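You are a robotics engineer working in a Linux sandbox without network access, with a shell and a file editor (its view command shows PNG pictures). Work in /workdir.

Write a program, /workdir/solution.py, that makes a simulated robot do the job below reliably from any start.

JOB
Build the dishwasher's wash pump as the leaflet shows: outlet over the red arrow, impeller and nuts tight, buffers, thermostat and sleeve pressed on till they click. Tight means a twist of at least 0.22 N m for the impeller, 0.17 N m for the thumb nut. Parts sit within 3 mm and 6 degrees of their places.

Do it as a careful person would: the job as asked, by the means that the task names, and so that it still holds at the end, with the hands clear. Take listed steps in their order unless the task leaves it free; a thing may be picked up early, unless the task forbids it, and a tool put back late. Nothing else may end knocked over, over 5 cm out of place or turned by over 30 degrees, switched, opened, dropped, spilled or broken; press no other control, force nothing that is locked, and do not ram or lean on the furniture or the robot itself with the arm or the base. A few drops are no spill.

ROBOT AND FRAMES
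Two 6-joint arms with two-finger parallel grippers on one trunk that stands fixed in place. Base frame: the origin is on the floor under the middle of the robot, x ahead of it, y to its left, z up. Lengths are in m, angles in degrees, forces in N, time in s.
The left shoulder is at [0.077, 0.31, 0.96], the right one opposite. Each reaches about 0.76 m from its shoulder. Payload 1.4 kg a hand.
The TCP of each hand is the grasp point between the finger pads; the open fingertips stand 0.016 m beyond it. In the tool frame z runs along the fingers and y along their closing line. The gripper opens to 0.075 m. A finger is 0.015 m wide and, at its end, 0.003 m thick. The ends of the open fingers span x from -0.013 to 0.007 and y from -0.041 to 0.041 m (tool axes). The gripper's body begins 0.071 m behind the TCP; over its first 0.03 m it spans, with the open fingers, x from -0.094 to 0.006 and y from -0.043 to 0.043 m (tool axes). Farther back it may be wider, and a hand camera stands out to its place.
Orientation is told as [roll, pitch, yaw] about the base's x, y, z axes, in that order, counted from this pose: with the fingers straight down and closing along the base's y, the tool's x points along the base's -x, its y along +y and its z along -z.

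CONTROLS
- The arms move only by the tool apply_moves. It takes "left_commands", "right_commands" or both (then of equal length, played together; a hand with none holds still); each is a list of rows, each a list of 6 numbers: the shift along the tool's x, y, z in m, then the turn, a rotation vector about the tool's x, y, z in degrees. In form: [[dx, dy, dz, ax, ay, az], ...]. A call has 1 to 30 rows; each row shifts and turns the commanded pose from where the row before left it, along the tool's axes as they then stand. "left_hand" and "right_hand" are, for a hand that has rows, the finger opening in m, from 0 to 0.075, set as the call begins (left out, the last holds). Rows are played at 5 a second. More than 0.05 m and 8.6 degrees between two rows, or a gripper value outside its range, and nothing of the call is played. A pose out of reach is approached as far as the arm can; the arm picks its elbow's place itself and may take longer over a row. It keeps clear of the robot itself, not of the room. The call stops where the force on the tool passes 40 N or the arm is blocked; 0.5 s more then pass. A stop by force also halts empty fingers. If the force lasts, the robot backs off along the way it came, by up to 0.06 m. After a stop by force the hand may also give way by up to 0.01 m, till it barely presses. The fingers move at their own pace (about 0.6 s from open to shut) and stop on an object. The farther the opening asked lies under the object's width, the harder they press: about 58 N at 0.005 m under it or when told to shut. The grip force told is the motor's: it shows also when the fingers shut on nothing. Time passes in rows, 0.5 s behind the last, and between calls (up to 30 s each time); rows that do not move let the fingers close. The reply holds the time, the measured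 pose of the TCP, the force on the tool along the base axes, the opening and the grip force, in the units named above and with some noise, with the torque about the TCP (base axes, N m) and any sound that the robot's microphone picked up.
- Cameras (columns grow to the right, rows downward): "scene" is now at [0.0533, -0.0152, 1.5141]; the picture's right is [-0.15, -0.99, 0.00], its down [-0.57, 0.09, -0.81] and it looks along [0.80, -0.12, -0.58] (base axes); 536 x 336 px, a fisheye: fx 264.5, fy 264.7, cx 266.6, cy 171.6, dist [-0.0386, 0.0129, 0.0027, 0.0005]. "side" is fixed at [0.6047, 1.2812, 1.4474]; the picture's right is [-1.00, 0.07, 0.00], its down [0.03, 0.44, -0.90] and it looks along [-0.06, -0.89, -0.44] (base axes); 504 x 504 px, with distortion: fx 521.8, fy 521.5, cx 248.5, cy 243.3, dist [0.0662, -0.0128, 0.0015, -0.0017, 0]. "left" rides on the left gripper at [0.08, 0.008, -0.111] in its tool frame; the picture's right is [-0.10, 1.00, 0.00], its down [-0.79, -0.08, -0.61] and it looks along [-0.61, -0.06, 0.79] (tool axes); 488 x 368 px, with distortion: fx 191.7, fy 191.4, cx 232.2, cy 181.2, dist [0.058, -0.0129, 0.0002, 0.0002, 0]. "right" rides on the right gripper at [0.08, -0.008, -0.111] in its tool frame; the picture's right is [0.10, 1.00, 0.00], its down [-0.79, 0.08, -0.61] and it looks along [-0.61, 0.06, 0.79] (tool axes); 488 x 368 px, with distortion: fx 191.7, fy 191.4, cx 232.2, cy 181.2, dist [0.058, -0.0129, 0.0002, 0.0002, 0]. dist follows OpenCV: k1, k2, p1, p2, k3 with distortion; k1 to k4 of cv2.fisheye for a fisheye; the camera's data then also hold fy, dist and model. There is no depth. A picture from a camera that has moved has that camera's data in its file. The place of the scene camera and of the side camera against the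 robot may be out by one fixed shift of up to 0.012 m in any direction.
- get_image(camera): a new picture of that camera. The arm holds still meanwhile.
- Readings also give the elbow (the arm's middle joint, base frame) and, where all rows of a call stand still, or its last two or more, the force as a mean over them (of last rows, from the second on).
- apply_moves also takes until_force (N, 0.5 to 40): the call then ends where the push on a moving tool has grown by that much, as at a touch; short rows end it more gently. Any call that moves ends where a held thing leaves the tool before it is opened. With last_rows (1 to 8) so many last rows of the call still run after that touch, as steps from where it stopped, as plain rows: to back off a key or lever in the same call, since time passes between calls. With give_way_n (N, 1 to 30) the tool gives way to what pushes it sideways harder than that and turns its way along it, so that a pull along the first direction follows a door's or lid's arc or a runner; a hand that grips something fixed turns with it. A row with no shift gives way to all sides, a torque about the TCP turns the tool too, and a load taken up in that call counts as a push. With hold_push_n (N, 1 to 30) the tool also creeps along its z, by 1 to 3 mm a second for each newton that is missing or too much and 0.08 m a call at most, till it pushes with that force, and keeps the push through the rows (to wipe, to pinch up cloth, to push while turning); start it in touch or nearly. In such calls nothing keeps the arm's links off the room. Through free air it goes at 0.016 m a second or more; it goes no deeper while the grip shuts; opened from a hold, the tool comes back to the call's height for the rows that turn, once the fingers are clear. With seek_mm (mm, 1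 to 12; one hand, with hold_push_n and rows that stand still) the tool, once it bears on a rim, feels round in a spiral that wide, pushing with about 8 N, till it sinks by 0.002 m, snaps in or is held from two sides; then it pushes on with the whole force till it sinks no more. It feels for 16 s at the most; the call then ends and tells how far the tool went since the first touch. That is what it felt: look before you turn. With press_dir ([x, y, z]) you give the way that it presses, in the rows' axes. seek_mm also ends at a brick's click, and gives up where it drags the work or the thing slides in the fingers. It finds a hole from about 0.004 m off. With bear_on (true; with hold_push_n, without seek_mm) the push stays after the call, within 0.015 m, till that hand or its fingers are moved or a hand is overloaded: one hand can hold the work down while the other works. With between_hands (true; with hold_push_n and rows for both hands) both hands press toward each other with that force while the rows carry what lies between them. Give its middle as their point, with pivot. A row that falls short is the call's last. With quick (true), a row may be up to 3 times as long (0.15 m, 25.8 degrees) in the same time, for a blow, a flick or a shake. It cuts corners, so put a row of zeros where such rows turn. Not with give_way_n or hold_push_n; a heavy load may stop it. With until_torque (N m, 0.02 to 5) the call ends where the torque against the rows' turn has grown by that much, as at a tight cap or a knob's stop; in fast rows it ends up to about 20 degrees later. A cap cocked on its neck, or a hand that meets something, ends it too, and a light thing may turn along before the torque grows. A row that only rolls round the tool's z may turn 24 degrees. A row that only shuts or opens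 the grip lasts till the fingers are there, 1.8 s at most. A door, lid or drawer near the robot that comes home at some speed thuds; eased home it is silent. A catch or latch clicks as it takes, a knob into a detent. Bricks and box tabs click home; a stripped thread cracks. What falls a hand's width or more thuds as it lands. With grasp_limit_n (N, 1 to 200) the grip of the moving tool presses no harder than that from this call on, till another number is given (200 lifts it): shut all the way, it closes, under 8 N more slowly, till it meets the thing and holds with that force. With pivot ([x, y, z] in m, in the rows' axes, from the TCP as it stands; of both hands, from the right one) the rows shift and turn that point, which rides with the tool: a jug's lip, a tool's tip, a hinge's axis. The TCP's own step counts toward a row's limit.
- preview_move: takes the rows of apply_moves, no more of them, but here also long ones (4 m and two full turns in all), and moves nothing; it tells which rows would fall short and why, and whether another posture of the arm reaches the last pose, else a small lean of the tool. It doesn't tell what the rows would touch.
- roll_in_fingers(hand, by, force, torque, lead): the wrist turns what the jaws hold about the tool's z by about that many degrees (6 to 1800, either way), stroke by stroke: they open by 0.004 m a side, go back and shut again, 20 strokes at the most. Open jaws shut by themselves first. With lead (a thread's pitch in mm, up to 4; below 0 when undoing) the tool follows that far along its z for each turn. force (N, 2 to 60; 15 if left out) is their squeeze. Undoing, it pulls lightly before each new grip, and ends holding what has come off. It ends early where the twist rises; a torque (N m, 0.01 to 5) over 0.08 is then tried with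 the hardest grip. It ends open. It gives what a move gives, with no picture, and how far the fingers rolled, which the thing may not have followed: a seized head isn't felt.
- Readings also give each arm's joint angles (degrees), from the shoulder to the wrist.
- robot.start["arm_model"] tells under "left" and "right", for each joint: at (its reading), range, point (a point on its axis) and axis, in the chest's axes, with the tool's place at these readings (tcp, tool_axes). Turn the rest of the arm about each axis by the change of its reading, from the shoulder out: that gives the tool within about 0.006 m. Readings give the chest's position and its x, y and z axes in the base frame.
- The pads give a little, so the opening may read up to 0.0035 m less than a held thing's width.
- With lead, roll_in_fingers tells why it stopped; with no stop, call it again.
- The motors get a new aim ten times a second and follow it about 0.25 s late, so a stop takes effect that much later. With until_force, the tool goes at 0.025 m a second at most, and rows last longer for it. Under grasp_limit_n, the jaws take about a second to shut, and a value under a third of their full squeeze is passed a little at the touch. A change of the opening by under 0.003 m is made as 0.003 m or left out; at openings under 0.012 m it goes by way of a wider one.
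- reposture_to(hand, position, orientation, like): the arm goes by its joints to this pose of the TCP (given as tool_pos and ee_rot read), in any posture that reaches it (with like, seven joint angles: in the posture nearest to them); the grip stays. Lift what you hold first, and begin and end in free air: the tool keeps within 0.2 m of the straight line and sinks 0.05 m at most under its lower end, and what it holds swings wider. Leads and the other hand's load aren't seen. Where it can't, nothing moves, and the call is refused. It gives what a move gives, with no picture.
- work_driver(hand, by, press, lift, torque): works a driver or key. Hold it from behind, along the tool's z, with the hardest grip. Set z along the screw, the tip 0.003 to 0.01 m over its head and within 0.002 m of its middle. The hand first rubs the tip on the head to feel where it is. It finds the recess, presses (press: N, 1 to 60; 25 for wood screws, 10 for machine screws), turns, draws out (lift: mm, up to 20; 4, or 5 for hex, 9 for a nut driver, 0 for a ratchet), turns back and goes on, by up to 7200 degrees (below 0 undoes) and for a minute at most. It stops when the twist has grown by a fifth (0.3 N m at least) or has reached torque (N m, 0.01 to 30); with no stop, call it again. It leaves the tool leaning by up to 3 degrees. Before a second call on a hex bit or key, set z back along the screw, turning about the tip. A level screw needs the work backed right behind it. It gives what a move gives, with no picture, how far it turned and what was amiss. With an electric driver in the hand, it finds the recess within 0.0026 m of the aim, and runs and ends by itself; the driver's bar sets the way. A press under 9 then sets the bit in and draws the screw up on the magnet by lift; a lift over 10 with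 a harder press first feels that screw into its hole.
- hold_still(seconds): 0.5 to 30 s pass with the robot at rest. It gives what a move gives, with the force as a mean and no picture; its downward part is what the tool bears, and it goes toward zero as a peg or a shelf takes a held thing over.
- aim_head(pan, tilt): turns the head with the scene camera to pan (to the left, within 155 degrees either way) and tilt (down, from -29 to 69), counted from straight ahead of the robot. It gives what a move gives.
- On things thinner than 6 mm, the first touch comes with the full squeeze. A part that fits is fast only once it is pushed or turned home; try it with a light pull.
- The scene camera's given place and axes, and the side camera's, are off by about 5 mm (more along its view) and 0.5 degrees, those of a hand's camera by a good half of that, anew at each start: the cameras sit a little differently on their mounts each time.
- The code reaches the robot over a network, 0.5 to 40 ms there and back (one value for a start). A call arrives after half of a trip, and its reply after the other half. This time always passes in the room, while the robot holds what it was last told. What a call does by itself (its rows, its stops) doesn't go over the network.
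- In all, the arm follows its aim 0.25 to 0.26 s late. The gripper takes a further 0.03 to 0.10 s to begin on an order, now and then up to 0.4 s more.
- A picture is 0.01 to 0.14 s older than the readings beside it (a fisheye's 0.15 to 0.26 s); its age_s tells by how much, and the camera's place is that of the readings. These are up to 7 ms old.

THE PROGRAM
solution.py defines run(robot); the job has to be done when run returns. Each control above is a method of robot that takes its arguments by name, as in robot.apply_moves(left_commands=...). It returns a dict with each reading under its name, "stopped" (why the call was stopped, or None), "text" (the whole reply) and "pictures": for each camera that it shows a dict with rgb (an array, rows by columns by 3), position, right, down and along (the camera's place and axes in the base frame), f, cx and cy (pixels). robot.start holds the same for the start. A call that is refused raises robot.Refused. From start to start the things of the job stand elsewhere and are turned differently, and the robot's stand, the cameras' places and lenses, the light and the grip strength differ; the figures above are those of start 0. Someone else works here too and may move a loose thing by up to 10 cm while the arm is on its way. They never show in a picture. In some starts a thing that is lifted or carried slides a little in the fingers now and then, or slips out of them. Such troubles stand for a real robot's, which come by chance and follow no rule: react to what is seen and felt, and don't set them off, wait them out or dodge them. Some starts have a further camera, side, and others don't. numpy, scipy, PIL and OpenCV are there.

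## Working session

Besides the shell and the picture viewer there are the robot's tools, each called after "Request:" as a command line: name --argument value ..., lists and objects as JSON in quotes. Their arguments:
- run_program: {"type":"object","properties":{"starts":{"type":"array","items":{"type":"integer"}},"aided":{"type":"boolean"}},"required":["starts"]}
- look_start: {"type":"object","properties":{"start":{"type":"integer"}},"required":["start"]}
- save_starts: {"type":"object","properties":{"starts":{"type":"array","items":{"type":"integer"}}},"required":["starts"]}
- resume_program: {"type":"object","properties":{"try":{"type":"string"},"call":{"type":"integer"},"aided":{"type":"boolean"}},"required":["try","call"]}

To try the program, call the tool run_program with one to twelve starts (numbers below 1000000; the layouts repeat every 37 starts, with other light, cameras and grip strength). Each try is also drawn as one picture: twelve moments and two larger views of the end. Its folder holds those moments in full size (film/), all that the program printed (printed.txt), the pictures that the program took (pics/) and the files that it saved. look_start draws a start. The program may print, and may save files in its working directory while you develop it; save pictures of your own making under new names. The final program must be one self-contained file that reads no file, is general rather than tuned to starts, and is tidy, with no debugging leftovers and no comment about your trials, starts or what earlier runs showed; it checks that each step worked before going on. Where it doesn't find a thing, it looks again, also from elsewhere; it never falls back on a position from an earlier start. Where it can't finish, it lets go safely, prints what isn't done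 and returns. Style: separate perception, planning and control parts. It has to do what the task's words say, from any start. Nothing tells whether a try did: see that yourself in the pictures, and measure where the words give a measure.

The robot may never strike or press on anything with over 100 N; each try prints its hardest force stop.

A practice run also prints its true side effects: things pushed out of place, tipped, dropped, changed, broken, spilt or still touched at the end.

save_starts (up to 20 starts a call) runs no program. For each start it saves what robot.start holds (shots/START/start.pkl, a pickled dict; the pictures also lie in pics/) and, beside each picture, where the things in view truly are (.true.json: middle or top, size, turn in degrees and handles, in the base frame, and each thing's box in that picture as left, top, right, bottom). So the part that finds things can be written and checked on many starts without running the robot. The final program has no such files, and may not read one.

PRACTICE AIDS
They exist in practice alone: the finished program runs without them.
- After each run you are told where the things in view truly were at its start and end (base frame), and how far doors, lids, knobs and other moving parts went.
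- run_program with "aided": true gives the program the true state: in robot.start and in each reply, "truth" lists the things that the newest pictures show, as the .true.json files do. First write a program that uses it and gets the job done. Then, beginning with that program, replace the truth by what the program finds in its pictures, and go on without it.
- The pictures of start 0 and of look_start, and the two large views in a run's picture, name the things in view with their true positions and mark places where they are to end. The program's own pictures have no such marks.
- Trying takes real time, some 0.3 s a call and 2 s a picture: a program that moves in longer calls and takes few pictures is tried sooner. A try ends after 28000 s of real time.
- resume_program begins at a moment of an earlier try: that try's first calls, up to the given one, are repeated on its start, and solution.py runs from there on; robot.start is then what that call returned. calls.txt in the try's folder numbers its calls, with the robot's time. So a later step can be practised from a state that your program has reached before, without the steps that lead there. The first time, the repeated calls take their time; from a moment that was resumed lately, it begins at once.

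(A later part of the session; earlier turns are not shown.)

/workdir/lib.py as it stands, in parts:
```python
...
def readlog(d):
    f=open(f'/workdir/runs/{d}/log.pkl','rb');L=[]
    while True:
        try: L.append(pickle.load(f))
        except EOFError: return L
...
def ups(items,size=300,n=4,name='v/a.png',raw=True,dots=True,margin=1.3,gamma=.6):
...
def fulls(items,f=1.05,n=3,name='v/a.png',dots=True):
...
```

```bash
cd /workdir; awk '$1>=282 && $1<=345' runs/015_start9/notes.txt | cut -c1-190 | head -90
```

```text
 282  297.4 look left {seal plate:0.68}
 282  297.4 RESULT seal plate merit 0.68 [ 0.18 -0.68  0.66] [ 0.1  -0.19  0.09] z 62.66 TRUE [-4.9 -9.2] z 62..76 yaw 240.0 tilt 0 myaw -79.0
 282  297.4 STEP 5 seal seat 483.67 35.43
 282  297.4 plan seal seat left 16.24 motor lean 15.00
 284  302.0 look left {seal seat:0.56}
 286  303.3 look left {seal seat:0.32}
 287  304.4 creep [-1.82 -0.1  -3.76] dq [ 0.    0.54  0.    0.    0.   -0.46] miss [-0.09  0.38  0.14 -0.26  0.29  0.07] [-1.19 -0.09 -2.71]
 288  305.2 creep [1.17 0.19 2.69] dq [ 0.   -0.36  0.    0.    0.    0.14] miss [ 0.08  0.16  0.01  0.06 -0.03  0.01] [-0.86  0.24 -1.42]
 289  305.9 creep [ 1.23 -0.21  2.07] dq [ 0.   -0.32  0.    0.    0.    0.64] miss [-0.15 -0.24  0.08 -0.31  0.03  0.11] [ 1.88 -0.52  1.38]
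 291  307.6 creep [-1.81  0.12 -1.06] dq [ 0.    0.    0.23  0.    0.   -0.71] miss [ 0.08  0.02 -0.06 -0.02 -0.18 -0.06] [0.45 0.14 0.28]
 291  307.6 at grip seal seat [-0.49 -0.06 -0.29] [0.16 0.54 0.26]
 292  309.1 gripped seal seat 18.70 34.50
 294  310.2 refit seal seat 0.33 0.45 [-1.3  -0.08  2.39 -0.03  1.    0.06]
 294  310.2 look left {seal seat:0.45}
 294  310.2 in hand [-5.21 -0.06  1.18] [-0.11  3.64 -0.54]
 296  314.0 look left {seal seat:0.38 motor:0.58}
 297  314.0 look right {seal seat:0.25 motor:-1.00}
 297  314.0 brought [-1.39  1.96  1.43] [0.46 0.04 0.  ] ['0.38', '0.25'] ['0.58', '0.69']
 298  315.5 creep [ -1.39   1.96 -10.57] dq [ 0.    1.31  0.    0.    0.   -1.  ] miss [-0.   -0.2  -0.57  0.47 -0.    0.13] [ 0.89 -0.84  4.25]
 298  315.5 steer 44.20 h 48.35 [-0.8   0.81] [-0.33 -0.65 -0.  ] [-2.3  1.6  0.8]
 299  316.5 creep [-0.8   0.81 -4.15] dq [ 0.    0.51  0.    0.04  0.   -0.25] miss [-0.03 -0.35  0.01  0.26 -0.02 -0.12] [-0.66  0.08  2.6 ]
 299  316.5 steer 44.20 h 46.79 [ 0.67 -0.08] [-0.66 -0.98 -0.  ] [ 2.1 -1.1  0.2]
 300  317.5 creep [ 0.67 -0.08 -2.59] dq [ 0.    0.49 -0.28  0.    0.   -0.36] miss [ 0.06 -0.06  0.2   0.02 -0.02  0.23] [-0.7   0.8  -0.43]
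 300  317.5 steer 44.20 h 43.75 [ 0.72 -0.8 ] [-0.88 -1.27 -0.01] [-3.3  2.4  0.3]
 301  317.5 look left {seal seat:0.46}
 302  317.5 look right {seal seat:0.17}
 303  318.8 creep [ 0.91 -0.55 -2.32] dq [ 0.    0.52 -0.38  0.    0.    0.  ] miss [-0.04 -0.01  0.21  0.    0.02  0.02] [-1.09  0.36 -0.89]
 303  318.8 steer 41.20 h 40.28 [ 1.12 -0.37] [-0.99 -1.43 -0.01] [-2.   2.8  0.3]
 304  319.6 creep [ 1.12 -0.37  0.  ] dq [ 0.    0.16 -0.27  0.    0.   -0.41] miss [ 0.08  0.09  0.22 -0.02 -0.02 -0.02] [-0.71  1.23 -1.73]
 304  319.6 steer 41.20 h 38.54 [ 0.71 -1.23] [-1.18 -1.51 -0.01] [-5.6  4.2 -1.2]
 305  320.3 creep [ 0.71 -1.23  1.66] dq [ 0.    0.   -0.34  0.12  0.    0.84] miss [-0.12  0.04  0.09 -0.09  0.01  0.15] [-0.69 -0.79 -0.74]
 305  320.3 steer 41.20 h 39.44 [0.66 0.71] [-0.87 -1.52 -0.01] [-2.4  1.9 -0.6]
 306  321.1 creep [0.66 0.71 0.76] dq [ 0.    0.   -0.17  0.16  0.   -1.31] miss [ 0.06  0.29 -0.82  0.14  0.01 -0.03] [ 3.03 -1.34  1.65]
 306  321.1 steer 41.20 h 41.81 [-2.94  1.35] [-0.99 -0.96 -0.  ] [ 1.4 -1.5  0.2]
 307  321.1 look left {seal seat:0.47}
 308  321.1 look right {seal seat:0.12}
 309  322.5 creep [-2.81  1.71 -3.32] dq [0.   0.36 0.   0.55 0.   0.22] miss [-0.01  0.05 -0.03 -0.15 -0.01  0.11] [ 0.57 -0.61 -0.05]
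 309  322.5 steer 38.40 h 38.36 [-0.6   0.53] [-1.29 -1.61 -0.01] [-5.   3.6 -0.7]
 310  323.4 creep [-0.6   0.53  0.  ] dq [ 0.    0.    0.    0.16  0.   -0.14] miss [-0.07  0.08  0.04  0.16  0.01 -0.07] [-1.23  0.16 -1.05]
 310  323.4 steer 38.40 h 37.33 [ 1.27 -0.13] [-1.58 -1.95 -0.01] [ 1.6 -0.7  1. ]
 311  324.1 creep [ 1.27 -0.13  0.07] dq [ 0.    0.14 -0.26  0.    0.   -0.8 ] miss [ 0.04  0.12 -0.03 -0.01 -0.07 -0.  ] [-0.    0.08 -0.76]
 311  324.1 steer 38.40 h 36.63 [ 0.02 -0.1 ] [-1.71 -1.82 -0.01] [-1.1  1.4 -0.6]
 312  325.1 creep [ 0.02 -0.1  -2.5 ] dq [ 0.    0.4  -0.17  0.    0.    0.16] miss [-0.02  0.23 -0.48  0.16  0.01 -0.1 ] [ 1.13 -0.86  0.5 ]
 312  325.1 steer 34.13 h 34.58 [-1.1   0.83] [-1.78 -1.95 -0.01] [-0.7  0.2  0. ]
 313  326.0 creep [-1.1   0.83 -2.96] dq [0.   0.35 0.   0.13 0.   0.  ] miss [ 0.03 -0.   -0.13  0.06  0.01 -0.02] [ 0.55 -0.01  0.72]
 313  326.0 steer 31.63 h 32.34 [-0.54  0.  ] [-2.02 -2.28 -0.01] [0.1 0.1 0.8]
 313  326.0 THREADED seal seat
 314  326.9 creep [-0.54  0.   -8.  ] dq [ 0.   -1.16  3.99 -4.02  0.    0.55] miss [-0.03 -1.    0.2  -0.1   0.05 -0.23] [ 1.29 -0.83  7.2 ]
 314  326.9 steer 24.34 h 30.70 [-0.6   0.17] [-0.95 -0.69  0.  ] [ 2.8 -1.9  3.2]
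 315  327.8 creep [-0.6   0.17 -8.  ] dq [ 0.    0.    1.89 -2.14  0.    0.41] miss [-0.02 -0.31 -1.13  1.4   0.09 -0.16] [ 0.47 -0.12  7.21]
 315  327.8 steer 22.70 h 29.93 [-0.46  0.1 ] [-0.79 -0.45  0.  ] [0.  0.3 5.8]
 316  328.8 creep [-0.46  0.1  -8.  ] dq [ 0.    0.    1.9  -2.2   0.    0.39] miss [-0.04 -0.75 -0.51  0.8   0.03 -0.17] [ 0.5  -0.61  8.04]
 316  328.8 steer 21.93 h 30.01 [-0.47  0.57] [-0.35  0.16  0.  ] [ 3.  -1.   7.8]
 317  330.1 wiggle 0 h 29.53 at [1.07 0.99] for [0.96 0.  ] pull 1.20 [-0.63 -1.22  6.12]
 318  331.4 wiggle 1 h 29.76 at [ 0.04 -0.4 ] for [-0.87  0.52] pull 0.95 [ 2.4  -1.05  6.24]
 319  332.7 wiggle 2 h 30.61 at [ 1.18 -0.63] for [ 0.5  -0.95] pull 1.16 [-5.42  3.62  3.41]
 320  334.0 wiggle 3 h 30.22 at [0.87 0.18] for [0.06 1.13] pull 1.10 [ 1.83 -2.36  7.19]
 321  335.4 wiggle 4 h 30.32 at [-0.08 -1.57] for [-0.67 -0.98] pull 1.47 [ 3.04 -0.87  7.1 ]
 322  336.7 wiggle 5 h 30.01 at [1.12 1.19] for [1.13 0.52] pull 1.50 [-0.74 -1.83  6.92]
 323  338.0 wiggle 6 h 29.37 at [-0.58 -1.27] for [-1.3   0.14] pull 1.33 [0.1  0.77 6.13]
 324  339.3 wiggle 7 h 30.56 at [1.92 0.47] for [ 1.08 -0.82] pull 1.36 [-3.7   1.18  3.69]
 325  340.7 wiggle 8 h 29.47 at [ 0.38 -0.3 ] for [-0.53  1.32] pull 1.02 [ 1.53 -1.46  5.97]
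 326  342.0 wiggle 9 h 29.63 at [ 0.05 -1.59] for [-0.24 -1.45] pull 1.43 [-4.05  4.09  3.93]
 327  343.3 wiggle 10 h 29.44 at [1.53 1.18] for [0.99 1.17] pull 1.44 [-3.46  0.07  4.42]
 328  344.6 wiggle 11 h 29.62 at [-0.07 -1.27] for [-1.51 -0.51] pull 1.38 [0.84 0.39 5.82]
 328  344.6 down 29.62
 329  345.9 press 3.00 [-2.05  1.4   7.06] [ 0.77  0.92 -0.46] [ 0.08 -0.04  0.19]
 330  346.9 eased [ 2.4 -1.   3.2]
 333  348.7 look left {seal seat:0.10}
 334  348.7 look right {seal seat:0.21}
 336  350.3 look left {seal seat:0.09}
 337  350.3 look right {seal seat:0.19}
 339  352.3 look left {seal seat:0.10}
 342  361.8 look right {seal seat:0.14}
 344  364.6 look left {}
 345  364.6 look right {}
 345  364.6 survey missing ['seal seat']
```

```bash
cd /workdir; export OMP_NUM_THREADS=1 OPENBLAS_NUM_THREADS=1; python -c "
from lib import *
ups([('015_start9',[284,286,294,296,297,301,302,307,308,333,334])],250,6,margin=2.4)"
```

```text
(no output)
```

View /workdir/v/a.png

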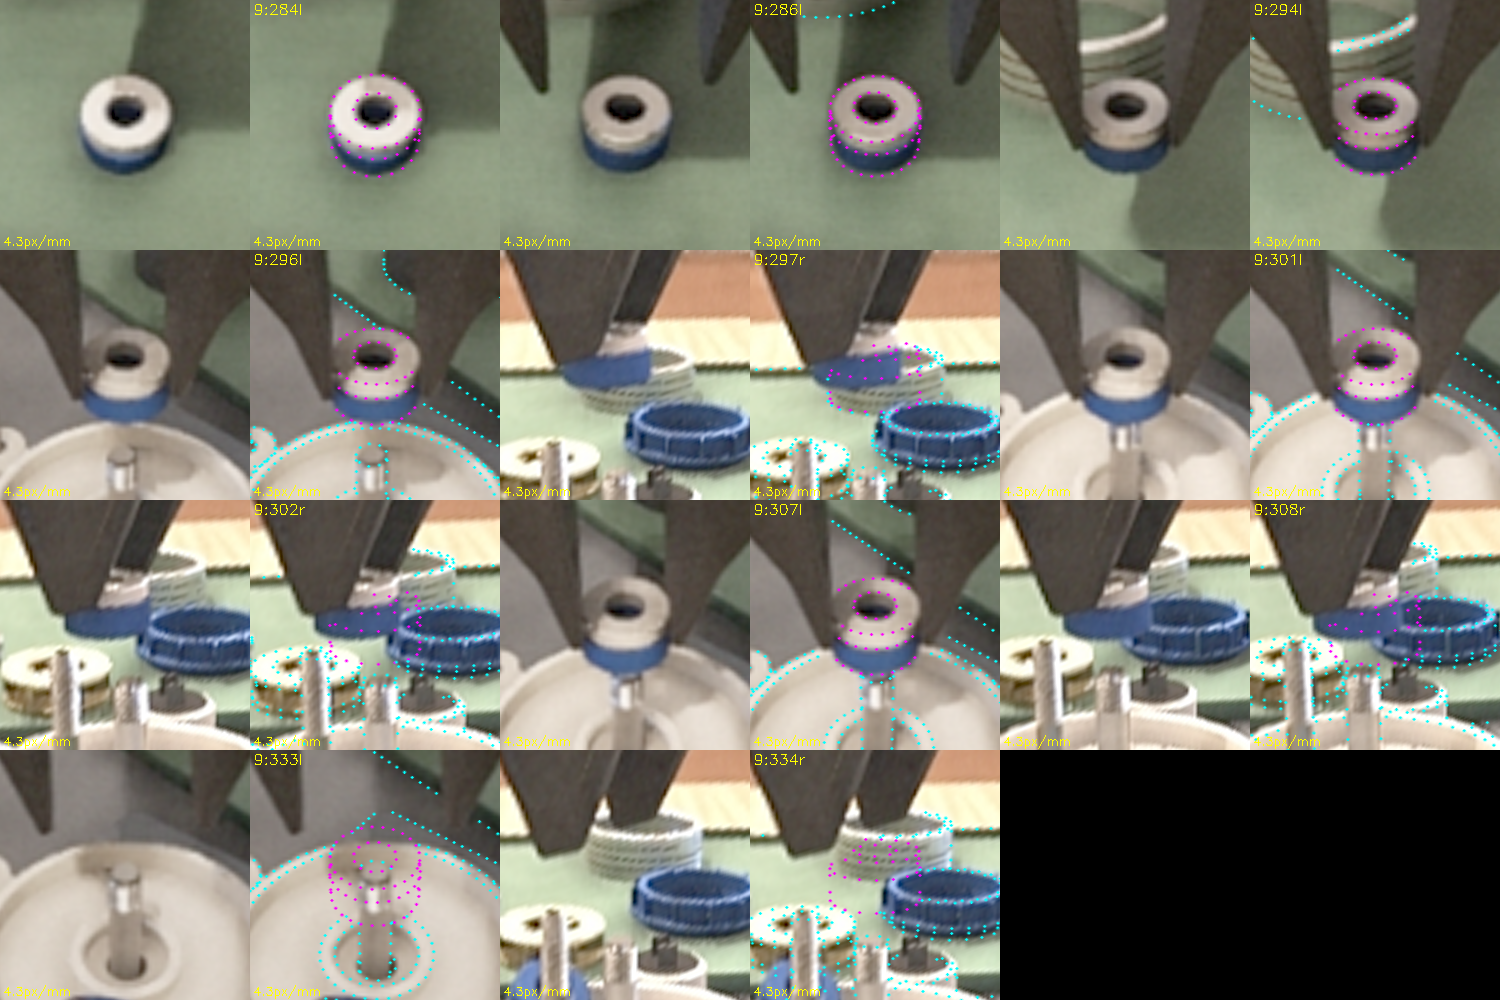

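```bash
cd /workdir; for p in buffer capacitor slinger "seal plate" "seal seat" "spring seal" impeller "heater tube" "guide ring" housing nut thermostat sleeve "clamp ring" gasket; do echo "== $p"; for r in runs/014_* runs/015_*; do awk -v p="$p" -v r=${r#runs/} '$3=="gripped"{cur=index($0,"gripped " p)>0; w=$(NF-1)} cur&&$3=="in"{s=$0; sub(/.*in hand /,"",s); sub(/\].*/,"]",s); ih=s} cur&&$3=="brought"{s=$0; sub(/.*brought /,"",s); print r, w, ih, s; cur=0}' $r/notes.txt | head -2| sed -e "s/'//g" -e 's/  */ /g' | cut -c1-110; done; done 2>/dev/null | awk '{print}' | head -150
```

```text
== buffer
015_start15 19.80 [-0.88 0.03 -0.01] [2.18 2.28 0.7 ] [-0.51 -0.52 -0. ] [0.35, 0.39] [0.48]
015_start15 19.80 [-0.87 0.01 -1.62] [-3.98 2.31 -2.09] [ 0.27 0.53 -0. ] [0.53, 0.22] [0.50, 0.60]
015_start2 19.50 [-0.78 -0.02 0.82] [-0.53 1.58 -0.15] [-1.26 0.77 0.01] [0.22, 0.19] [0.46, 0.47]
015_start2 19.90 [-3.91 -0.02 0.37] [-0.1 -2.5 -2.48] [-0.77 0.2 0. ] [0.22, 0.22] [0.40, 0.50]
015_start22 19.50 [-0.77 -0.1 -1.16] [-5.65 5.8 1.85] [ 0.68 0.45 -0. ] [0.07, 0.31] [0.17, 0.50]
015_start22 19.50 [-0.88 -0.19 -7.54] [ 8.01 -7.76 4.35] [-2.69 -2.16 -0.05] [0.13, 0.60] [0.39]
015_start7 19.30 [-0.98 -0.12 0.4 ] [-4.98 0.72 -2.11] [ 1.33 0.35 -0.01] [0.10, 0.38] [0.36, 0.61]
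015_start9 19.40 [-2.95 -0.11 -0.21] [-3.49 7.03 0.51] [-0.31 0.05 -0. ] [0.56, 0.40] [0.54]
015_start9 19.40 [-2.2 0.03 -0.13] [-0.74 -2.55 -0.95] [-0.44 0.3 0. ] [0.57, 0.40] [0.53, 0.53]
== capacitor
015_start15 27.00 [ 0.7 -0.01 0.03] [ 1.52 -1.73 3.69] [-3.42 8.64 -0. ] [0.21, 0.46] [0.55, 0.58]
015_start2 26.90 [-1.66 0.1 -0.76] [-3.81 0.63 -4.29] [ 1.56 -1.82 -0.01] [0.52, 0.12] [0.42, 0.49]
015_start22 27.20 [-2.47 0.13 -2.34] [-3.53 2.12 4.96] [-2.12 -2.04 0.04] [0.32, 0.63] [0.53, 0.71]
015_start7 26.90 [-1.54 0.02 -2.09] [ 2.95 -2.14 4.71] [-1.33 -5.27 0.12] [0.39, 0.44] [0.57, 0.64]
015_start9 27.10 [ 0.7 0.14 -0.17] [ 4.86 -3.61 8.95] [-3.12 -4.16 0.12] [0.27, 0.57] [0.57, 0.59]
== slinger
014_start15 14.10 [-1.88 -0.29 2.65] [-0.39 3.18 1.23] [1.73 1.37 0.01] [0.68, 0.22] [0.60, 0.59]
014_start2 12.50 [ 3.65 -0. 0.68] [ 3.58 1.94 -1.18] [0.34 0.19 0. ] [0.32, 0.28] [0.57, 0.50]
014_start9 12.20 [-1. -0.03 1.75] [ 3.78 -0.79 -2.94] [-5.26 -6.94 -0.15] [0.37, 0.55] [0.66, 0.64]
015_start15 12.90 [-0.3 -0.08 0.94] [6.22 4.87 0.6 ] [5.85 7.13 0.03] [0.60, 0.46] [0.64]
015_start2 13.70 [-0.74 -0.07 1.36] [ 0.26 2.75 -3.33] [ 6.94 6.43 -0.18] [0.53, 0.30] [0.53, 0.62]
015_start22 12.50 [-1.3 -0.08 3.98] [-2.07 -5.19 -2.91] [ 5.02 6.83 -0.31] [0.53, 0.49] [0.58, 0.65]
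015_start7 13.40 [-1.48 -0.09 0.41] [ 0.4 3.55 -2.13] [ 1.32 1.73 -0.02] [0.51, -1] [0.65, 0.71]
015_start9 13.20 [ 0.14 -0.1 0.13] [ 1.07 0.21 -5.18] [ 0.87 1.3 -0.01] [0.62, 0.47] [0.65]
== seal plate
014_start15 27.70 [-1.68 0.16 1.21] [-2.28 -0.79 2.16] [ 0.21 0.02 -0.29] [0.48, 0.24] [0.64, 0.59]
014_start2 28.50 [ 1.7 0. -0.27] [3.35 0.17 4.27] [-0.2 -0.56 0.72] [0.49, 0.43] [0.55, 0.55]
014_start3 29.00 [-0.91 -0.03 -0.8 ] [-1.55 -1.02 0.68] [-0.53 0.36 -0.37] [0.56, 0.39] [0.62, 0.66]
014_start7 28.80 [-0.16 0.02 -1.02] [-1.79 -3.57 -0.87] [-1.14 0.03 -0.34] [0.47, 0.45] [0.61]
014_start9 29.00 [1.08 0.1 0.68] [-1.01 -2.33 -2.83] [-0.3 0.43 -0.6 ] [0.56, 0.18] [0.63]
015_start15 28.90 [-1.4 -0.02 -0.47] [-0.75 -0.99 1.4 ] [ 0.02 -0.36 0.02] [0.53, 0.45] [0.64, 0.70]
015_start2 28.10 [ 0.59 0.03 -0.22] [ 0.81 -0.13 0.21] [0.24 0.14 0.14] [0.48, 0.40] [0.58, 0.61]
015_start22 28.80 [-0.17 0.02 -0.93] [-0.97 -0.67 2.74] [-0.76 0.27 -0.51] [0.51, 0.49] [0.56]
015_start7 28.80 [-0.81 0.01 -0.36] [-2.71 -4.14 0.17] [-1.05 0.5 -0.81] [0.50, 0.52] [0.60]
015_start9 29.00 [-1.37 -0.01 -0.48] [-1.4 -5.86 0.5 ] [-1.03 0.11 -0.81] [0.57, 0.45] [0.66]
== seal seat
015_start15 18.20 [-1.17 -0.27 2.15] [-0.27 -3.27 -2.52] [-0.14 -0. 0. ] [0.32, 0.66] [0.60, 0.67]
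015_start2 19.90 [-3.74 -0.05 -1.57] [-1.18 -1.17 -1.17] [-0.1 -0.06 -0. ] [0.42, 0.39] [0.50, 0.51, 0.55]
015_start22 18.30 [-0.78 -0.04 -0.7 ] [-0.87 -1.03 -3.69] [ 0.16 -0.07 -0. ] [0.27, 0.61] [0.51, 0.60]
015_start7 19.00 [-1.5 -0.08 -1.7 ] [ 1. -1.95 -2.58] [-0.59 -0.8 -0. ] [0.30, 0.28] [0.53, 0.61, 0.59, 0.60]
015_start9 18.70 [-5.21 -0.06 1.18] [-1.39 1.96 1.43] [0.46 0.04 0. ] [0.38, 0.25] [0.58, 0.69]
== spring seal
015_start15 20.50 [-1.18 -0.03 -0.38] [-1.78 -2.01 -0.35] [-0.63 -1.25 0. ] [0.49, 0.29] [0.58, 0.61, 0.61]
015_start2 21.80 [-1.97 0.06 -0.9 ] [-1.64 -3.59 -5.59] [-3.08 -2.97 0.04] [0.32, 0.71] [0.45, 0.53, 0.50, 0.5
015_start22 21.40 [-0.94 -0. -0.21] [-1.16 0.16 1.89] [0.91 0.75 0. ] [0.36, 0.56] [0.48, 0.56, 0.58, 0.57]
015_start7 20.20 [-0.55 -0.07 0. ] [ 1.94 -2.09 -1.03] [ 0.96 1.13 -0.01] [0.33, 0.60] [0.54, 0.56, 0.58, 0.54
015_start9 21.60 [-3.05 -0.04 -1.62] [ 2.52 -3.59 -2.97] [ 0.44 1.07 -0. ] [0.54, 0.46] [0.58, 0.55, 0.57, 0.5
015_start9 20.60 [-3.42 -0.05 -3.05] [ 2.9 -3.71 2.5 ] [0.13 0.01 0. ] [0.50, 0.44] [0.57, 0.53, 0.60, 0.50]
== impeller
015_start15 50.90 [-0.74 0. -1.07] [-5.14 -0.9 -0.82] [0.58 0.34 0. ] [0.47, 0.31] [0.61]
015_start2 51.10 [-1.11 -0.02 -1.57] [-0.73 -1.81 -2.38] [ 0.18 -0.16 -0. ] [0.48, 0.38] [0.57]
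015_start22 50.80 [-1.13 0.07 -0.17] [ 4.3 -2.84 0.2 ] [ 0.33 -0.64 -0. ] [0.38, 0.42] [0.52, 0.50, 0.62, 0.62
015_start7 51.00 [-1.4 -0.05 -0.9 ] [ 1.27 -5.14 1.04] [-0.19 0.32 -0. ] [0.37, 0.63] [0.55, 0.56]
015_start9 51.10 [-2.01 -0. -2.55] [-0.26 0.61 -1.7 ] [ 0.39 -0.04 -0. ] [0.48, 0.54] [0.41, 0.57, 0.49]
== heater tube
015_start15 71.40 [-0.37 -0.01 -1.15] [-0.23 -1.48 4.91] [-1.35 -1.26 0.01] [0.42, 0.48] []
015_start2 71.40 [-0.4 0.17 -1.21] [-1.57 0.9 -3.73] [ 0.41 0.26 -0. ] [0.58, 0.35] [0.60]
015_start22 71.40 [ 1.03 0.05 -0.44] [-0.09 0.66 -2.37] [ 0.33 0.4 -0. ] [0.63, 0.62] []
015_start7 71.10 [-0.23 0.04 -0.5 ] [ 0.52 -0.72 1.86] [-0.16 -0.63 0. ] [0.55, 0.40] [0.55]
015_start9 71.30 [-0.1 0.09 -1.2 ] [1.39 0.31 3.51] [-0.34 -0.41 0. ] [0.62, 0.49] []
015_start9 71.50 [-0.2 0.05 -1.12] [-0.73 -1.4 0.86] [-0.38 -0.35 -0. ] [0.56, 0.44] []
== guide ring
015_start15 71.40 [-0.44 -0.01 0.11] [-1.77 -1.32 -1.97] [0.17 0.05 0. ] [0.52, 0.29] [0.53]
015_start2 71.40 [-1.07 -0.02 -0.05] [ 0.83 -0.55 0.56] [ 0.11 -0.29 -0. ] [0.47, 0.26] [0.46]
015_start22 71.50 [ 0.02 -0.03 0.45] [-1.25 -0.48 -3.68] [1. 0.75 0. ] [0.41, 0.31] [0.45]
015_start7 71.40 [-0.85 -0.06 -0.05] [-2.56 -3.94 -1.21] [0.31 0.41 0. ] [0.51, 0.14] [0.53]
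015_start9 71.50 [-0.61 0.06 -0.24] [ 0.51 2.66 -2.75] [ 0.4 -0.08 -0. ] [0.61, 0.27] []
== housing
014_start2 29.30 [-1.64 0.04 -2.14] [ 0.45 0.42 -0.95] [-0.2 -0.18 -0.12] [0.44, 0.39] [0.45]
014_start3 29.40 [ 0.01 0.25 -0.15] [6.82 2.37 5.57] [ 1.06 -1.66 -0.55] [0.59, 0.31] [0.57, 0.47]
014_start3 28.60 [-0.34 -0.12 -1.01] [ 3.77 -0.84 4.57] [-0.63 -0.97 0.07] [0.50, 0.29] []
014_start7 29.10 [1.56 0.09 0.7 ] [5.19 3.11 9.81] [ 1.25 -2.15 -0.56] [0.40, 0.35] [0.43]
014_start9 28.80 [-0.55 -0.02 -1.79] [ 5.14 -1.38 5.98] [ 0.71 -1.55 -0.78] [0.52, 0.43] [0.61, 0.41]
014_start9 28.80 [-0.87 -0.11 -2.58] [ 3.13 -1.22 5.95] [-0.73 -0.86 0.61] [0.52, 0.42] []
015_start15 29.30 [2.17 0.01 0.61] [ 2.05 -1.83 8.41] [ 0.39 -1.41 -0.43] [0.59, 0.43] [0.54]
015_start2 29.30 [-2.29 0.06 -0.94] [3.32 1.56 6.04] [ 0.33 -1.12 -0.02] [0.44, 0.41] []
015_start22 29.30 [-2.6 0.21 -1.62] [1.44 2.55 3.19] [ 0.5 -0.75 -0.24] [0.29, 0.30] [0.48]
015_start7 29.10 [-0.47 0.07 -0.32] [0.58 6.73 5.62] [ 1.29 -1.5 0.87] [0.56, 0.38] [0.53]
015_start9 28.80 [-1.44 0.09 -2.02] [ 2.53 -0.1 6.85] [ 0.34 -1.21 -0.2 ] [0.45, 0.50] []
== nut
014_start2 24.20 [-2.39 0.1 -2.04] [-2.22 1.85 -1.11] [ 0.89 -1.04 0. ] [0.29, 0.55] [0.28, 0.56]
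014_start3 24.00 [-1.67 -0.06 -0.16] [-0.98 -0.23 -2.45] [ 0.15 0.18 -0. ] [0.35, 0.56] [0.52, 0.40, 0.29]
015_start15 23.60 [ 1.73 0.09 -0.48] [-0.02 1.84 2.56] [-0.16 -0.19 0. ] [0.46, 0.63] [0.49, 0.40]
015_start15 23.90 [1.59 0.07 0.19] [2.4 0.66 9.89] [ 1.51 -0.46 0.01] [0.34, 0.65] [0.37, 0.26]
015_start2 23.00 [-1.28 0.02 0.16] [-1.19 2.07 -0.77] [ 1.46 0.22 -0.01] [0.32, 0.33] [0.42, 0.39]
015_start2 23.80 [-0.45 0.01 -0.24] [0.09 3.6 1.98] [ 5.25 -3.04 0.05] [0.41, 0.59] [0.29, 0.25]
015_start7 23.50 [-1.64 -0.12 -2.41] [0.7 1.44 0.95] [-0.13 -0.36 0. ] [0.73, 0.64] [0.37, 0.38]
015_start7 23.20 [-0.6 -0.04 -0.81] [1.6 2.9 2.76] [0.56 2.14 0.02] [0.72, 0.68] [0.57, 0.29]
015_start9 23.00 [-1.42 0.02 -0.85] [ 2.82 -2.22 0.3 ] [-0.47 -1.01 0.01] [0.64, -1] [0.44, 0.41]
015_start9 23.50 [-1.42 -0.02 -0.11] [-2.56 3.01 -4.75] [-0.25 0.3 0. ] [0.42, 0.70] [0.53, 0.31, 0.32]
== thermostat
014_start2 12.90 [-0.18 0.01 -0.46] [-1.58 -2.85 -0.7 ] [ 0.1 -0.53 0. ] [0.47, 0.33] [0.41, 0.28]
014_start7 12.90 [ 0.6 -0.01 -0.87] [ 2.54 -1.08 7.17] [ 0.01 -0.67 0. ] [0.57, 0.27] [0.36, 0.41]
015_start2 12.90 [ 0.11 -0.08 0.51] [-2.46 -0.92 1.26] [ 0.72 -1.22 0.01] [0.46, 0.41] [0.29, 0.23]
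015_start7 12.90 [ 1.63 0.05 -1.53] [-1.32 -1.93 1.65] [-1.07 -1.81 0.02] [0.53, 0.29] [0.26, 0.38]
015_start9 13.40 [ 0.79 0.12 -0.35] [1.64 2.46 2.44] [-0.03 0.4 -0. ] [0.52, 0.31] [0.35, 0.34]
== sleeve
014_start9 34.80 [-4.33 2.83 -0.99] [ 0.26 -0.06 -0. ] [0.12, 0.20] [0.35, 0.47]
015_start2 4.30 [-1.41 0.79 0.72] [-0.46 1.39 1.78] [ 0.2 -0.77 0.01] [0.49, 0.57] []
015_start7 4.50 [ 0.02 -0.8 -2.19] [4.47 2.18 1.86] [ 0.81 -0.18 -0.01] [0.55, 0.57] [0.24, 0.34]
015_start9 5.00 [ 0.97 0.57 -3.08] [2.68 0.62 2.59] [ 0.18 -0.47 0. ] [0.65, 0.64] [0.46]
== clamp ring
015_start2 42.90 [-6.17 -0.04 2.37] [ 0.31 -1.16 2.51] [-0.21 -2.05 0.03] [0.37, 0.52] []
015_start7 43.40 [ 2.63 -0.01 1.36] [-1.22 0.2 -5.06] [-0.04 -0.16 0. ] [0.49, 0.72] []
== gasket
014_start2 4.30 [-2.06 0.87 -1.69] [-3.54 2.64 -1.15] [1.61 1.52 0.01] [0.51, 0.49] [0.47, 0.47, 0.48, 0.53]
014_start3 4.60 [-0.47 -0.41 -2.7 ] [ 0.45 -1.77 -0.22] [ 0.15 -0.41 -0. ] [0.48, 0.46] [0.56, 0.63, 0.64, 0.5
014_start7 3.90 [ 2.65 0.05 -2.3 ] [-2.54 -0.99 -0.86] [ 0.76 0.53 -0.01] [0.48, 0.49] [0.56, 0.57, 0.58, 0.68
014_start9 3.40 [-1.95 1.02 -1.16] [-0.39 0.59 2.68] [ 1.11 1.84 -0.01] [0.42, 0.47] [0.60, 0.57, 0.59, 0.56]
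015_start15 3.80 [-1.26 -0.3 1.8 ] [ 1.68 -8.04 -1.71] [ 0.26 0.29 -0. ] [0.36, 0.44] []
015_start2 4.30 [-0.19 0.37 0.5 ] [0.74 0.19 0.29] [0.94 1. 0. ] [0.45, 0.37] [0.51]
015_start22 4.10 [ 0.57 -0.28 0.45] [ 0.6 -4.26 4.17] [ 0.48 -0.11 -0. ] [0.56, 0.44] [0.46, 0.59]
015_start7 3.40 [ 4.31 -0.04 1.29] [ 2.75 -3.86 -1.84] [ 0.1 1.68 -0.01] [0.51, 0.59] [0.55, 0.59]
015_start9 3.80 [ 0.81 -0.1 -0.72] [-3.65 1.57 -3.06] [0.56 0.26 0. ] [0.58, 0.51] [0.51]
```

```bash
cd /workdir; for r in runs/0*; do [ -f $r/notes.txt ] && awk -v r=${r#runs/} '$3=="gripped"{g=$0} /left the tool|slipped|shifted|thud/ && $3!="TROUBLE" || /TROUBLE.*(slipped|shifted)/{print r, substr(g,1,48), "=>", substr($0,1,75)}' $r/notes.txt; done | cut -c1-150; ls runs | wc -l; ls runs/015_start9; tail -30 runs/015_start9/printed.txt
```

```text
011_start15   46   63.0 gripped slinger 10.30 7.20 =>   62   80.4 SEEK 8 4 t 2.10 {stopped:stopped in row 2 (left hand): the held
012_start15   57   72.0 gripped slinger 12.90 2.40 =>   59   73.1 TROUBLE the slinger slipped out of the fingers
012_start15   57   72.0 gripped slinger 12.90 2.40 =>   65   84.2 SOUND heard thud
012_start15  381  433.9 gripped impeller 50.90 20.60 =>  384  438.4 cut stopped in row 5 (right hand): the held thing left the tool
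012_start2   89  107.3 gripped slinger 13.70 2.20 =>   91  108.4 TROUBLE the slinger slipped out of the fingers
012_start2   89  107.3 gripped slinger 13.70 2.20 =>   96  116.9 SOUND heard thud, thud, thud
012_start2  658  835.1 gripped impeller 51.50 11.90 =>  661  842.6 cut stopped in row 5 (left hand): the held thing left the tool;
012_start7  104  122.0 gripped housing 29.10 55.20 =>  107  126.1 SOUND heard thud
012_start7  104  122.0 gripped housing 29.10 55.20 =>  107  126.1 cut stopped in row 7 (right hand): the held thing left the tool
013_start15   20   28.7 gripped motor 8.00 54.90 =>   63   71.9 cut stopped in row 1 (left hand): the held thing left the tool;
013_start15   20   28.7 gripped motor 8.00 54.90 => <run_path>.Trouble: stopped in row 1 (left hand): the held thing left the t
013_start9   43   64.3 gripped motor 7.70 48.00 =>  117  133.3 cut stopped in row 2 (left hand): the held thing left the tool;
013_start9   43   64.3 gripped motor 7.70 48.00 => <run_path>.Trouble: stopped in row 2 (left hand): the held thing left the t
014_start15   21   32.5 gripped motor 8.00 54.80 =>   54   71.7 cut stopped in row 2 (left hand): the held thing left the tool;
014_start15   64   81.2 gripped slinger 16.00 0.10 =>   70   88.1 TROUBLE the slinger slipped out of the fingers
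014_start15   98  120.9 gripped slinger 15.20 0.10 =>  100  122.1 TROUBLE the slinger slipped out of the fingers
014_start15  125  150.6 gripped slinger 15.60 0.30 =>  127  151.8 TROUBLE the slinger slipped out of the fingers
014_start7   92  114.5 gripped gasket 4.50 13.80 =>   93  115.8 cut stopped in row 3 (left hand): the held thing left the tool;
014_start7  310  345.6 gripped sleeve 36.70 1.30 =>  314  354.2 SOUND heard thud
014_start7  310  345.6 gripped sleeve 36.70 1.30 =>  316  354.2 TROUBLE the sleeve slipped out of the fingers
014_start9   83  107.3 gripped slinger 12.20 2.30 =>  110  133.3 cut stopped in row 4 (left hand): the held thing left the tool;
014_start9  204  234.5 gripped gasket 4.30 12.50 =>  207  238.8 cut stopped in row 6 (left hand): the held thing left the tool;
014_start9  483  517.6 gripped sleeve 34.80 0.60 =>  485  519.5 TROUBLE the sleeve slipped out of the fingers
015_start15  764  847.9 gripped nut 23.60 54.70 =>  765  850.9 cut stopped in row 9 (right hand): the held thing left the tool
015_start15 1350 1456.1 gripped nut 23.20 55.30 => 1353 1459.7 SOUND heard thud
015_start15 1350 1456.1 gripped nut 23.20 55.30 => 1353 1459.7 cut stopped in row 6 (right hand): the held thing left the tool
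015_start15 1402 1520.2 gripped nut 22.80 55.40 => 1403 1521.4 cut stopped in row 3 (right hand): the held thing left the tool
015_start15 1402 1520.2 gripped nut 22.80 55.40 => 1404 1522.1 FAILED 12 stopped in row 3 (right hand): the held thing left th
015_start22   23   33.3 gripped motor 7.80 50.80 =>   38   53.9 cut stopped in row 2 (left hand): the held thing left the tool;
015_start22 1010 1122.2 gripped nut 23.50 58.00 => 1013 1128.3 cut stopped in row 13 (left hand): the held thing left the tool
015_start22 1066 1238.3 gripped nut 22.30 58.20 => 1069 1242.7 cut stopped in row 5 (left hand): the held thing left the tool;
015_start22 1089 1273.3 gripped nut 23.50 58.00 => 1092 1279.1 cut stopped in row 15 (left hand): the held thing left the tool
015_start7   51   70.0 gripped buffer 19.30 30.20 =>  127  140.5 cut stopped in row 1 (left hand): the held thing left the tool;
015_start9  573  597.2 gripped spring seal 21.60 34.90 =>  625  643.3 cut stopped in row 4 (left hand): the held thing left the tool;
015_start9 1189 1252.1 gripped housing 28.60 47.90 => 1190 1254.3 cut stopped in row 3 (right hand): the held thing left the tool
44
calls.txt
film
film.png
log.pkl
looks.pkl
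notes.txt
pics
printed.txt
solution.py
```

```bash
cd /workdir; awk '$1>=112 && $1<=150' runs/015_start7/notes.txt | cut -c1-170 | head -50; awk '$1>=735 && $1<=790' runs/015_start15/notes.txt | cut -c1-230 | head -50
```

```text
 113  122.6 look left {buffer:0.04}
 114  122.6 look right {buffer:0.50}
 114  122.6 RESULT buffer merit 0.52 [-0.55 -0.24  0.67] [-0.82  0.06 -0.  ] z 8.97 TRUE none
 114  122.6 STEP 1 buffer 225.80 20.47
 114  122.6 plan buffer left 13.47 motor lean 42.00
 117  131.7 look left {buffer:0.49}
 119  133.1 look left {buffer:0.35}
 120  134.1 creep [3.4  0.52 9.34] dq [ 0.   -1.67  1.84 -1.38  1.19  0.86] miss [ 0.18  1.75 -3.17  2.8  -0.43  0.67] [-0.19  0.41 -4.65]
 121  134.9 creep [-0.31 -0.2   4.07] dq [ 0.   -1.41  2.34 -1.82  0.    0.39] miss [-0.    1.37 -2.32  1.81  0.19  0.38] [ 0.36  0.08 -3.72]
 122  135.6 creep [-0.36 -0.08  3.72] dq [ 0.   -1.35  2.27 -1.75  0.    0.33] miss [ 0.04  1.41 -2.38  1.94 -0.09 -0.  ] [ 0.02  0.26 -4.11]
 124  137.2 creep [ 2.54 -3.3   8.06] dq [ 0.   -0.68  0.   -0.41  0.   -0.19] miss [ 0.07  0.6  -0.52  1.92 -0.05  0.03] [-3.81  6.18 -7.16]
 125  138.1 creep [ 3.86 -6.13  7.11] dq [ 0.   -0.4   0.   -1.38  0.    0.58] miss [ 0.01  0.38 -0.99  2.18 -0.04  0.1 ] [-2.99  3.97 -2.23]
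 126  138.9 creep [ 2.93 -4.14  2.26] dq [ 0.    0.    0.   -1.24  0.    0.1 ] miss [-0.02  0.04  0.39  1.27  0.03 -0.03] [-4.39  5.91 -5.17]
 126  138.9 at grip buffer [ 4.62 -6.22  5.6 ] [-2.97 -4.17 -3.69]
 127  140.5 cut stopped in row 1 (left hand): the held thing left the tool; the commanded pose is now the measured one []
 129  142.2 gripped buffer 0.00 3.20
 130  143.3 TROUBLE the fingers did not close on the buffer
 135  153.1 plan buffer left 13.48 motor lean 42.00
 138  161.4 lost buffer 0.05
 138  161.4 look left {buffer:0.05}
 139  161.4 look left {}
 142  171.9 look left {}
 143  171.9 look right {}
 143  171.9 survey missing ['buffer']
 145  175.1 look left {}
 146  175.1 look right {}
 146  175.1 survey missing ['buffer']
 148  178.0 look left {}
 149  178.0 look right {}
 149  178.0 survey missing ['buffer']
 735  792.4 turn 1140.00 h 2.98 tq [0.21, -0.1, 0.02] lag [-1.34  0.94 -0.02] w 23.60 55.10 TRUE [56.6  0.9] z 121..135 yaw 191.0 tilt 0 myaw -99.0
 737  796.3 gripped nut 23.60 54.90
 738  798.6 turn 1270.00 h 2.64 tq [0.09, 0.08, 0.04] lag [-1.27  1.25  0.26] w 23.60 55.00 TRUE [56.6  0.9] z 121..135 yaw 59.0 tilt 0 myaw -99.0
 739  798.6 look right {nut:0.62}
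 741  802.8 gripped nut 23.20 54.70
 742  805.1 turn 1400.00 h 3.01 tq [-0.08, 0.04, 0.08] lag [-1.93  1.66 -0.21] w 23.20 55.30 TRUE [56.6  0.9] z 120..134 yaw -69.0 tilt 0 myaw -99.0
 744  809.1 gripped nut 23.90 55.10
 745  811.5 turn 1530.00 h 2.65 tq [0.12, 0.06, -0.02] lag [-0.61  0.87  0.  ] w 23.60 54.80 TRUE [56.6  0.9] z 120..134 yaw 161.0 tilt 0 myaw -99.0
 747  815.4 gripped nut 23.60 55.00
 748  817.7 turn 1660.00 h 2.39 tq [0.04, -0.01, 0.08] lag [-1.76  1.65  0.23] w 23.60 54.70 TRUE [56.6  0.9] z 120..134 yaw 31.0 tilt 0 myaw -99.0
 749  817.7 look right {nut:0.60}
 751  821.9 gripped nut 23.20 55.40
 752  824.2 turn 1790.00 h 2.45 tq [0.17, -0.05, 0.08] lag [-1.39  1.95  0.28] w 23.20 54.90 TRUE [56.6  0.9] z 119..134 yaw 262.0 tilt 0 myaw -99.0
 754  828.7 gripped nut 23.60 54.90
 755  831.0 turn 1920.00 h 1.97 tq [-0.04, 0.02, 0.0] lag [-1.19  1.69 -0.16] w 23.60 55.10 TRUE [56.6  0.9] z 119..133 yaw 132.0 tilt 0 myaw -99.0
 757  834.9 gripped nut 23.60 55.40
 758  837.2 turn 2050.00 h 1.04 tq [0.22, -0.22, 0.05] lag [-1.46  1.52  0.12] w 23.60 54.80 TRUE [56.6  0.9] z 119..133 yaw 1.0 tilt 0 myaw -99.0
 759  837.2 look right {nut:0.61}
 761  841.5 gripped nut 23.20 54.50
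 762  843.8 turn 2180.00 h 1.32 tq [-0.04, 0.09, 0.08] lag [-1.02  2.18 -0.28] w 23.20 55.20 TRUE [56.6  0.9] z 119..133 yaw 232.0 tilt 0 myaw -99.0
 764  847.9 gripped nut 23.60 54.70
 765  850.9 cut stopped in row 9 (right hand): the held thing left the tool; the commanded pose is now the measured one []
 766  851.6 TROUBLE stopped in row 9 (right hand): the held thing left the tool; the commanded pose is now the measured one
 771  859.6 plan nut right 13.13 motor lean 29.00
 773  863.0 look right {nut:0.58}
 775  864.3 look right {nut:0.58}
 776  865.3 creep [ 3.16 -1.77 -1.64] dq [ 0.    0.41  0.   -1.17  0.   -0.09] miss [ 0.13 -0.29  0.01 -0.2  -0.04 -0.14] [ 2.08 -0.06  2.67]
 777  866.2 creep [-1.99  0.   -2.67] dq [0.   0.24 0.14 0.   0.   1.27] miss [ 0.1  -0.    0.85 -0.4  -0.05 -0.17] [-3.05  2.86 -3.72]
 778  867.0 creep [ 3.03 -2.97  3.69] dq [ 0.   -0.33  0.   -0.67  0.    1.15] miss [-0.05  0.08  0.13 -0.23  0.07  0.09] [-0.25 -0.08 -0.97]
 780  868.6 creep [ 1.29 -1.81 -0.73] dq [ 0.    0.21  0.   -0.64  0.    1.1 ] miss [ 0.06 -0.14 -0.01  0.25 -0.08 -0.02] [-0.28  0.51  0.8 ]
 780  868.6 at grip nut [ 0.28 -0.56 -0.78] [ 1.91  0.6  -3.15]
 781  869.8 gripped nut 23.90 54.80
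 783  870.9 look right {nut:0.73}
 783  870.9 in hand [1.59 0.07 0.19] [1.53 3.55 3.27]
 785  876.0 look left {nut:0.34 motor:-1.00}
 786  876.0 look right {nut:0.65 motor:-1.00}
 786  876.0 brought [2.4  0.66 9.89] [ 1.51 -0.46  0.01] ['0.34', '0.65'] ['0.37', '0.26']
 787  877.5 creep [ 2.4   0.66 -2.11] dq [ 0.    0.63 -0.61  0.    0.    0.68] miss [ 0.02 -0.35  0.77  0.46  0.06 -0.26] [-5.2  -1.9  -1.81]
 787  877.5 steer 18.10 h 16.47 [5.07 1.83] [ 1.92 -1.05  0.02] [-0.4 -0.3  0.5]
 788  877.5 look left {nut:0.34}
 789  877.5 look right {nut:0.59}
 790  878.7 creep [ 4.87  1.97 -1.56] dq [ 0.    1.01 -1.31  0.    0.    0.56] miss [-0.   -0.48  0.8   0.34  0.16  0.03] [-4.48 -1.63 -0.55]
 790  878.7 steer 15.10 h 14.42 [4.6  1.65] [ 2.16 -1.18  0.02] [0.8 0.3 2.7]
```

```bash
cd /workdir; export OMP_NUM_THREADS=1 OPENBLAS_NUM_THREADS=1; python -c "
from lib import *
L=readlog('015_start7')
for n in range(115,131):
    nm,kw,r=L[n]
    if nm=='get_image': continue
    print(n,nm,r['left_tool_pos'],r['left_ee_rot'],r['left_ft_force'],r['left_joint angles'],r['left_grip_width'],[k for k in r if 'reach' in k or 'short' in k])
print(L[127][2]['text'][:600])
L=readlog('015_start15')
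for n in range(762,772):
    nm,kw,r=L[n]
    if nm=='get_image': continue
    print(n,nm,r['right_tool_pos'],r['right_ee_rot'],r['right_ft_force'],r['right_torque'],r['right_grip_width'],r['right_finger_force'])
fulls([('015_start7',[117,119,138])])
"
```

```text
115 apply_moves [0.249, 0.1155, 0.8792] [5.1, -57.0, -3.1] [-0.6, -1.8, 0.3] [69.2, -11.1, 0.0, 150.2, 15.5, 143.1, 56.0] 0.0174 []
116 apply_moves [0.4528, -0.2086, 0.8194] [3.2, -44.1, -50.1] [-3.5, 3.7, -0.5] [53.6, 65.4, 0.0, 49.1, 21.6, 95.6, 2.6] 0.0336 []
118 apply_moves [0.452, -0.1988, 0.7854] [4.0, -42.7, -50.1] [3.0, -5.2, -0.7] [53.3, 67.0, 0.0, 53.2, 17.3, 96.1, 2.4] 0.0336 []
120 apply_moves [0.455, -0.1978, 0.7901] [3.3, -42.6, -47.8] [-2.9, 4.2, 0.0] [53.1, 67.1, 0.0, 51.9, 18.7, 96.9, 3.9] 0.0336 []
121 apply_moves [0.455, -0.1979, 0.7904] [2.8, -42.7, -46.8] [-2.5, 2.1, -0.5] [53.1, 67.0, 0.0, 51.9, 18.7, 97.1, 4.7] 0.0336 []
122 apply_moves [0.4547, -0.1977, 0.79] [2.4, -42.6, -46.3] [-4.6, 6.3, 0.3] [53.1, 67.1, 0.0, 51.8, 18.9, 97.0, 5.0] 0.0336 []
123 apply_moves [0.4523, -0.1954, 0.7724] [2.6, -41.2, -46.1] [-2.5, 4.2, 1.7] [53.2, 69.2, 0.0, 50.9, 19.2, 97.3, 5.4] 0.0336 []
124 apply_moves [0.4512, -0.1928, 0.7733] [2.9, -40.2, -46.3] [-5.0, 7.1, 1.1] [53.1, 69.1, 0.0, 50.4, 20.7, 97.2, 5.2] 0.0336 []
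125 apply_moves [0.452, -0.1947, 0.7782] [2.2, -40.5, -45.4] [3.3, -4.4, 0.1] [53.1, 69.1, 0.0, 49.4, 21.5, 97.2, 5.9] 0.0336 []
126 apply_moves [0.4506, -0.1931, 0.7753] [2.3, -40.0, -45.4] [-2.8, 3.7, 0.5] [53.1, 69.2, 0.0, 49.8, 21.5, 97.2, 6.0] 0.0336 []
127 apply_moves [0.4495, -0.1924, 0.7751] [2.2, -39.6, -45.4] [0.2, 0.2, 0.1] [53.1, 69.1, 0.0, 49.7, 22.0, 97.2, 6.0] 0.0 []
128 reposture_to [0.449, -0.1928, 0.775] [2.3, -39.6, -45.4] [0.2, 0.1, 0.2] [53.2, 69.2, 0.0, 49.7, 22.0, 97.2, 6.0] 0.0 []
129 apply_moves [0.449, -0.1928, 0.7751] [2.3, -39.6, -45.4] [0.2, -0.4, -0.2] [53.2, 69.1, 0.0, 49.7, 22.0, 97.2, 6.0] 0.0 []
130 apply_moves [0.449, -0.1928, 0.775] [2.2, -39.6, -45.4] [0.4, 0.1, 0.1] [53.2, 69.1, 0.0, 49.7, 22.0, 97.2, 6.0] 0.0339 []
clock: 140.5
left_tool_pos: [0.4495, -0.1924, 0.7751]
left_ee_rot: [2.2, -39.6, -45.4]
left_ft_force: [0.2, 0.2, 0.1]
left_mean force: [0.14, -0.13, 0.03]
left_torque: [-0.02, -0.01, 0.0]
left_grip_width: 0.0
left_finger_force: 3.4
left_joint angles: [53.1, 69.1, 0.0, 49.7, 22.0, 97.2, 6.0]
left_elbow: [0.2198, 0.0871, 1.054]
right_tool_pos: [0.2623, -0.5448, 1.006]
right_ee_rot: [-4.4, -21.8, -30.5]
right_ft_force: [0.6, 0.0, 0.5]
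right_mean force: [-0.23, 0.44, -1.46]
right_torque: [0.05, 0.05, 0.02]
right_grip_width: 0.0316
right_finger_force: 0.1
right_joint angles: [-49.5, -1.2, 0.0, 100.
762 apply_moves [0.5139, -0.0495, 0.8808] [-1.5, -29.7, -27.4] [-3.3, -2.5, 0.0] [-0.04, 0.09, 0.08] 0.0232 55.2
763 apply_moves [0.5191, -0.0511, 0.8831] [-1.3, -33.1, 102.2] [-7.7, -2.4, -0.8] [-0.01, -0.04, -0.05] 0.0331 0.1
764 apply_moves [0.5196, -0.0508, 0.8834] [-1.5, -33.2, 102.3] [-0.5, 1.3, 1.0] [-0.12, 0.11, -0.01] 0.0236 54.7
765 apply_moves [0.5263, -0.0538, 0.8858] [-0.6, -32.5, -29.2] [0.2, 0.9, 0.4] [-0.01, -0.01, 0.01] 0.0 40.8
766 reposture_to [0.5266, -0.0545, 0.8857] [-0.6, -32.5, -29.3] [0.5, 0.7, -0.1] [-0.02, -0.01, 0.01] 0.0 40.9
767 apply_moves [0.5265, -0.056, 0.9285] [-0.1, -32.7, -29.7] [-4.0, -2.8, -0.9] [-0.02, -0.09, -0.02] 0.0 40.8
768 apply_moves [0.2289, -0.5259, 0.9909] [-0.4, -15.9, -34.9] [2.3, -1.5, 0.9] [-0.01, 0.03, -0.02] 0.0 40.4
769 aim_head [0.2289, -0.5259, 0.9908] [-0.4, -15.9, -34.9] [2.0, -1.1, 0.5] [-0.01, 0.07, -0.06] 0.0 40.4
770 hold_still [0.2288, -0.5258, 0.9908] [-0.4, -15.9, -34.9] [1.6, -0.9, 1.3] [-0.03, 0.0, -0.04] 0.0 40.4
```

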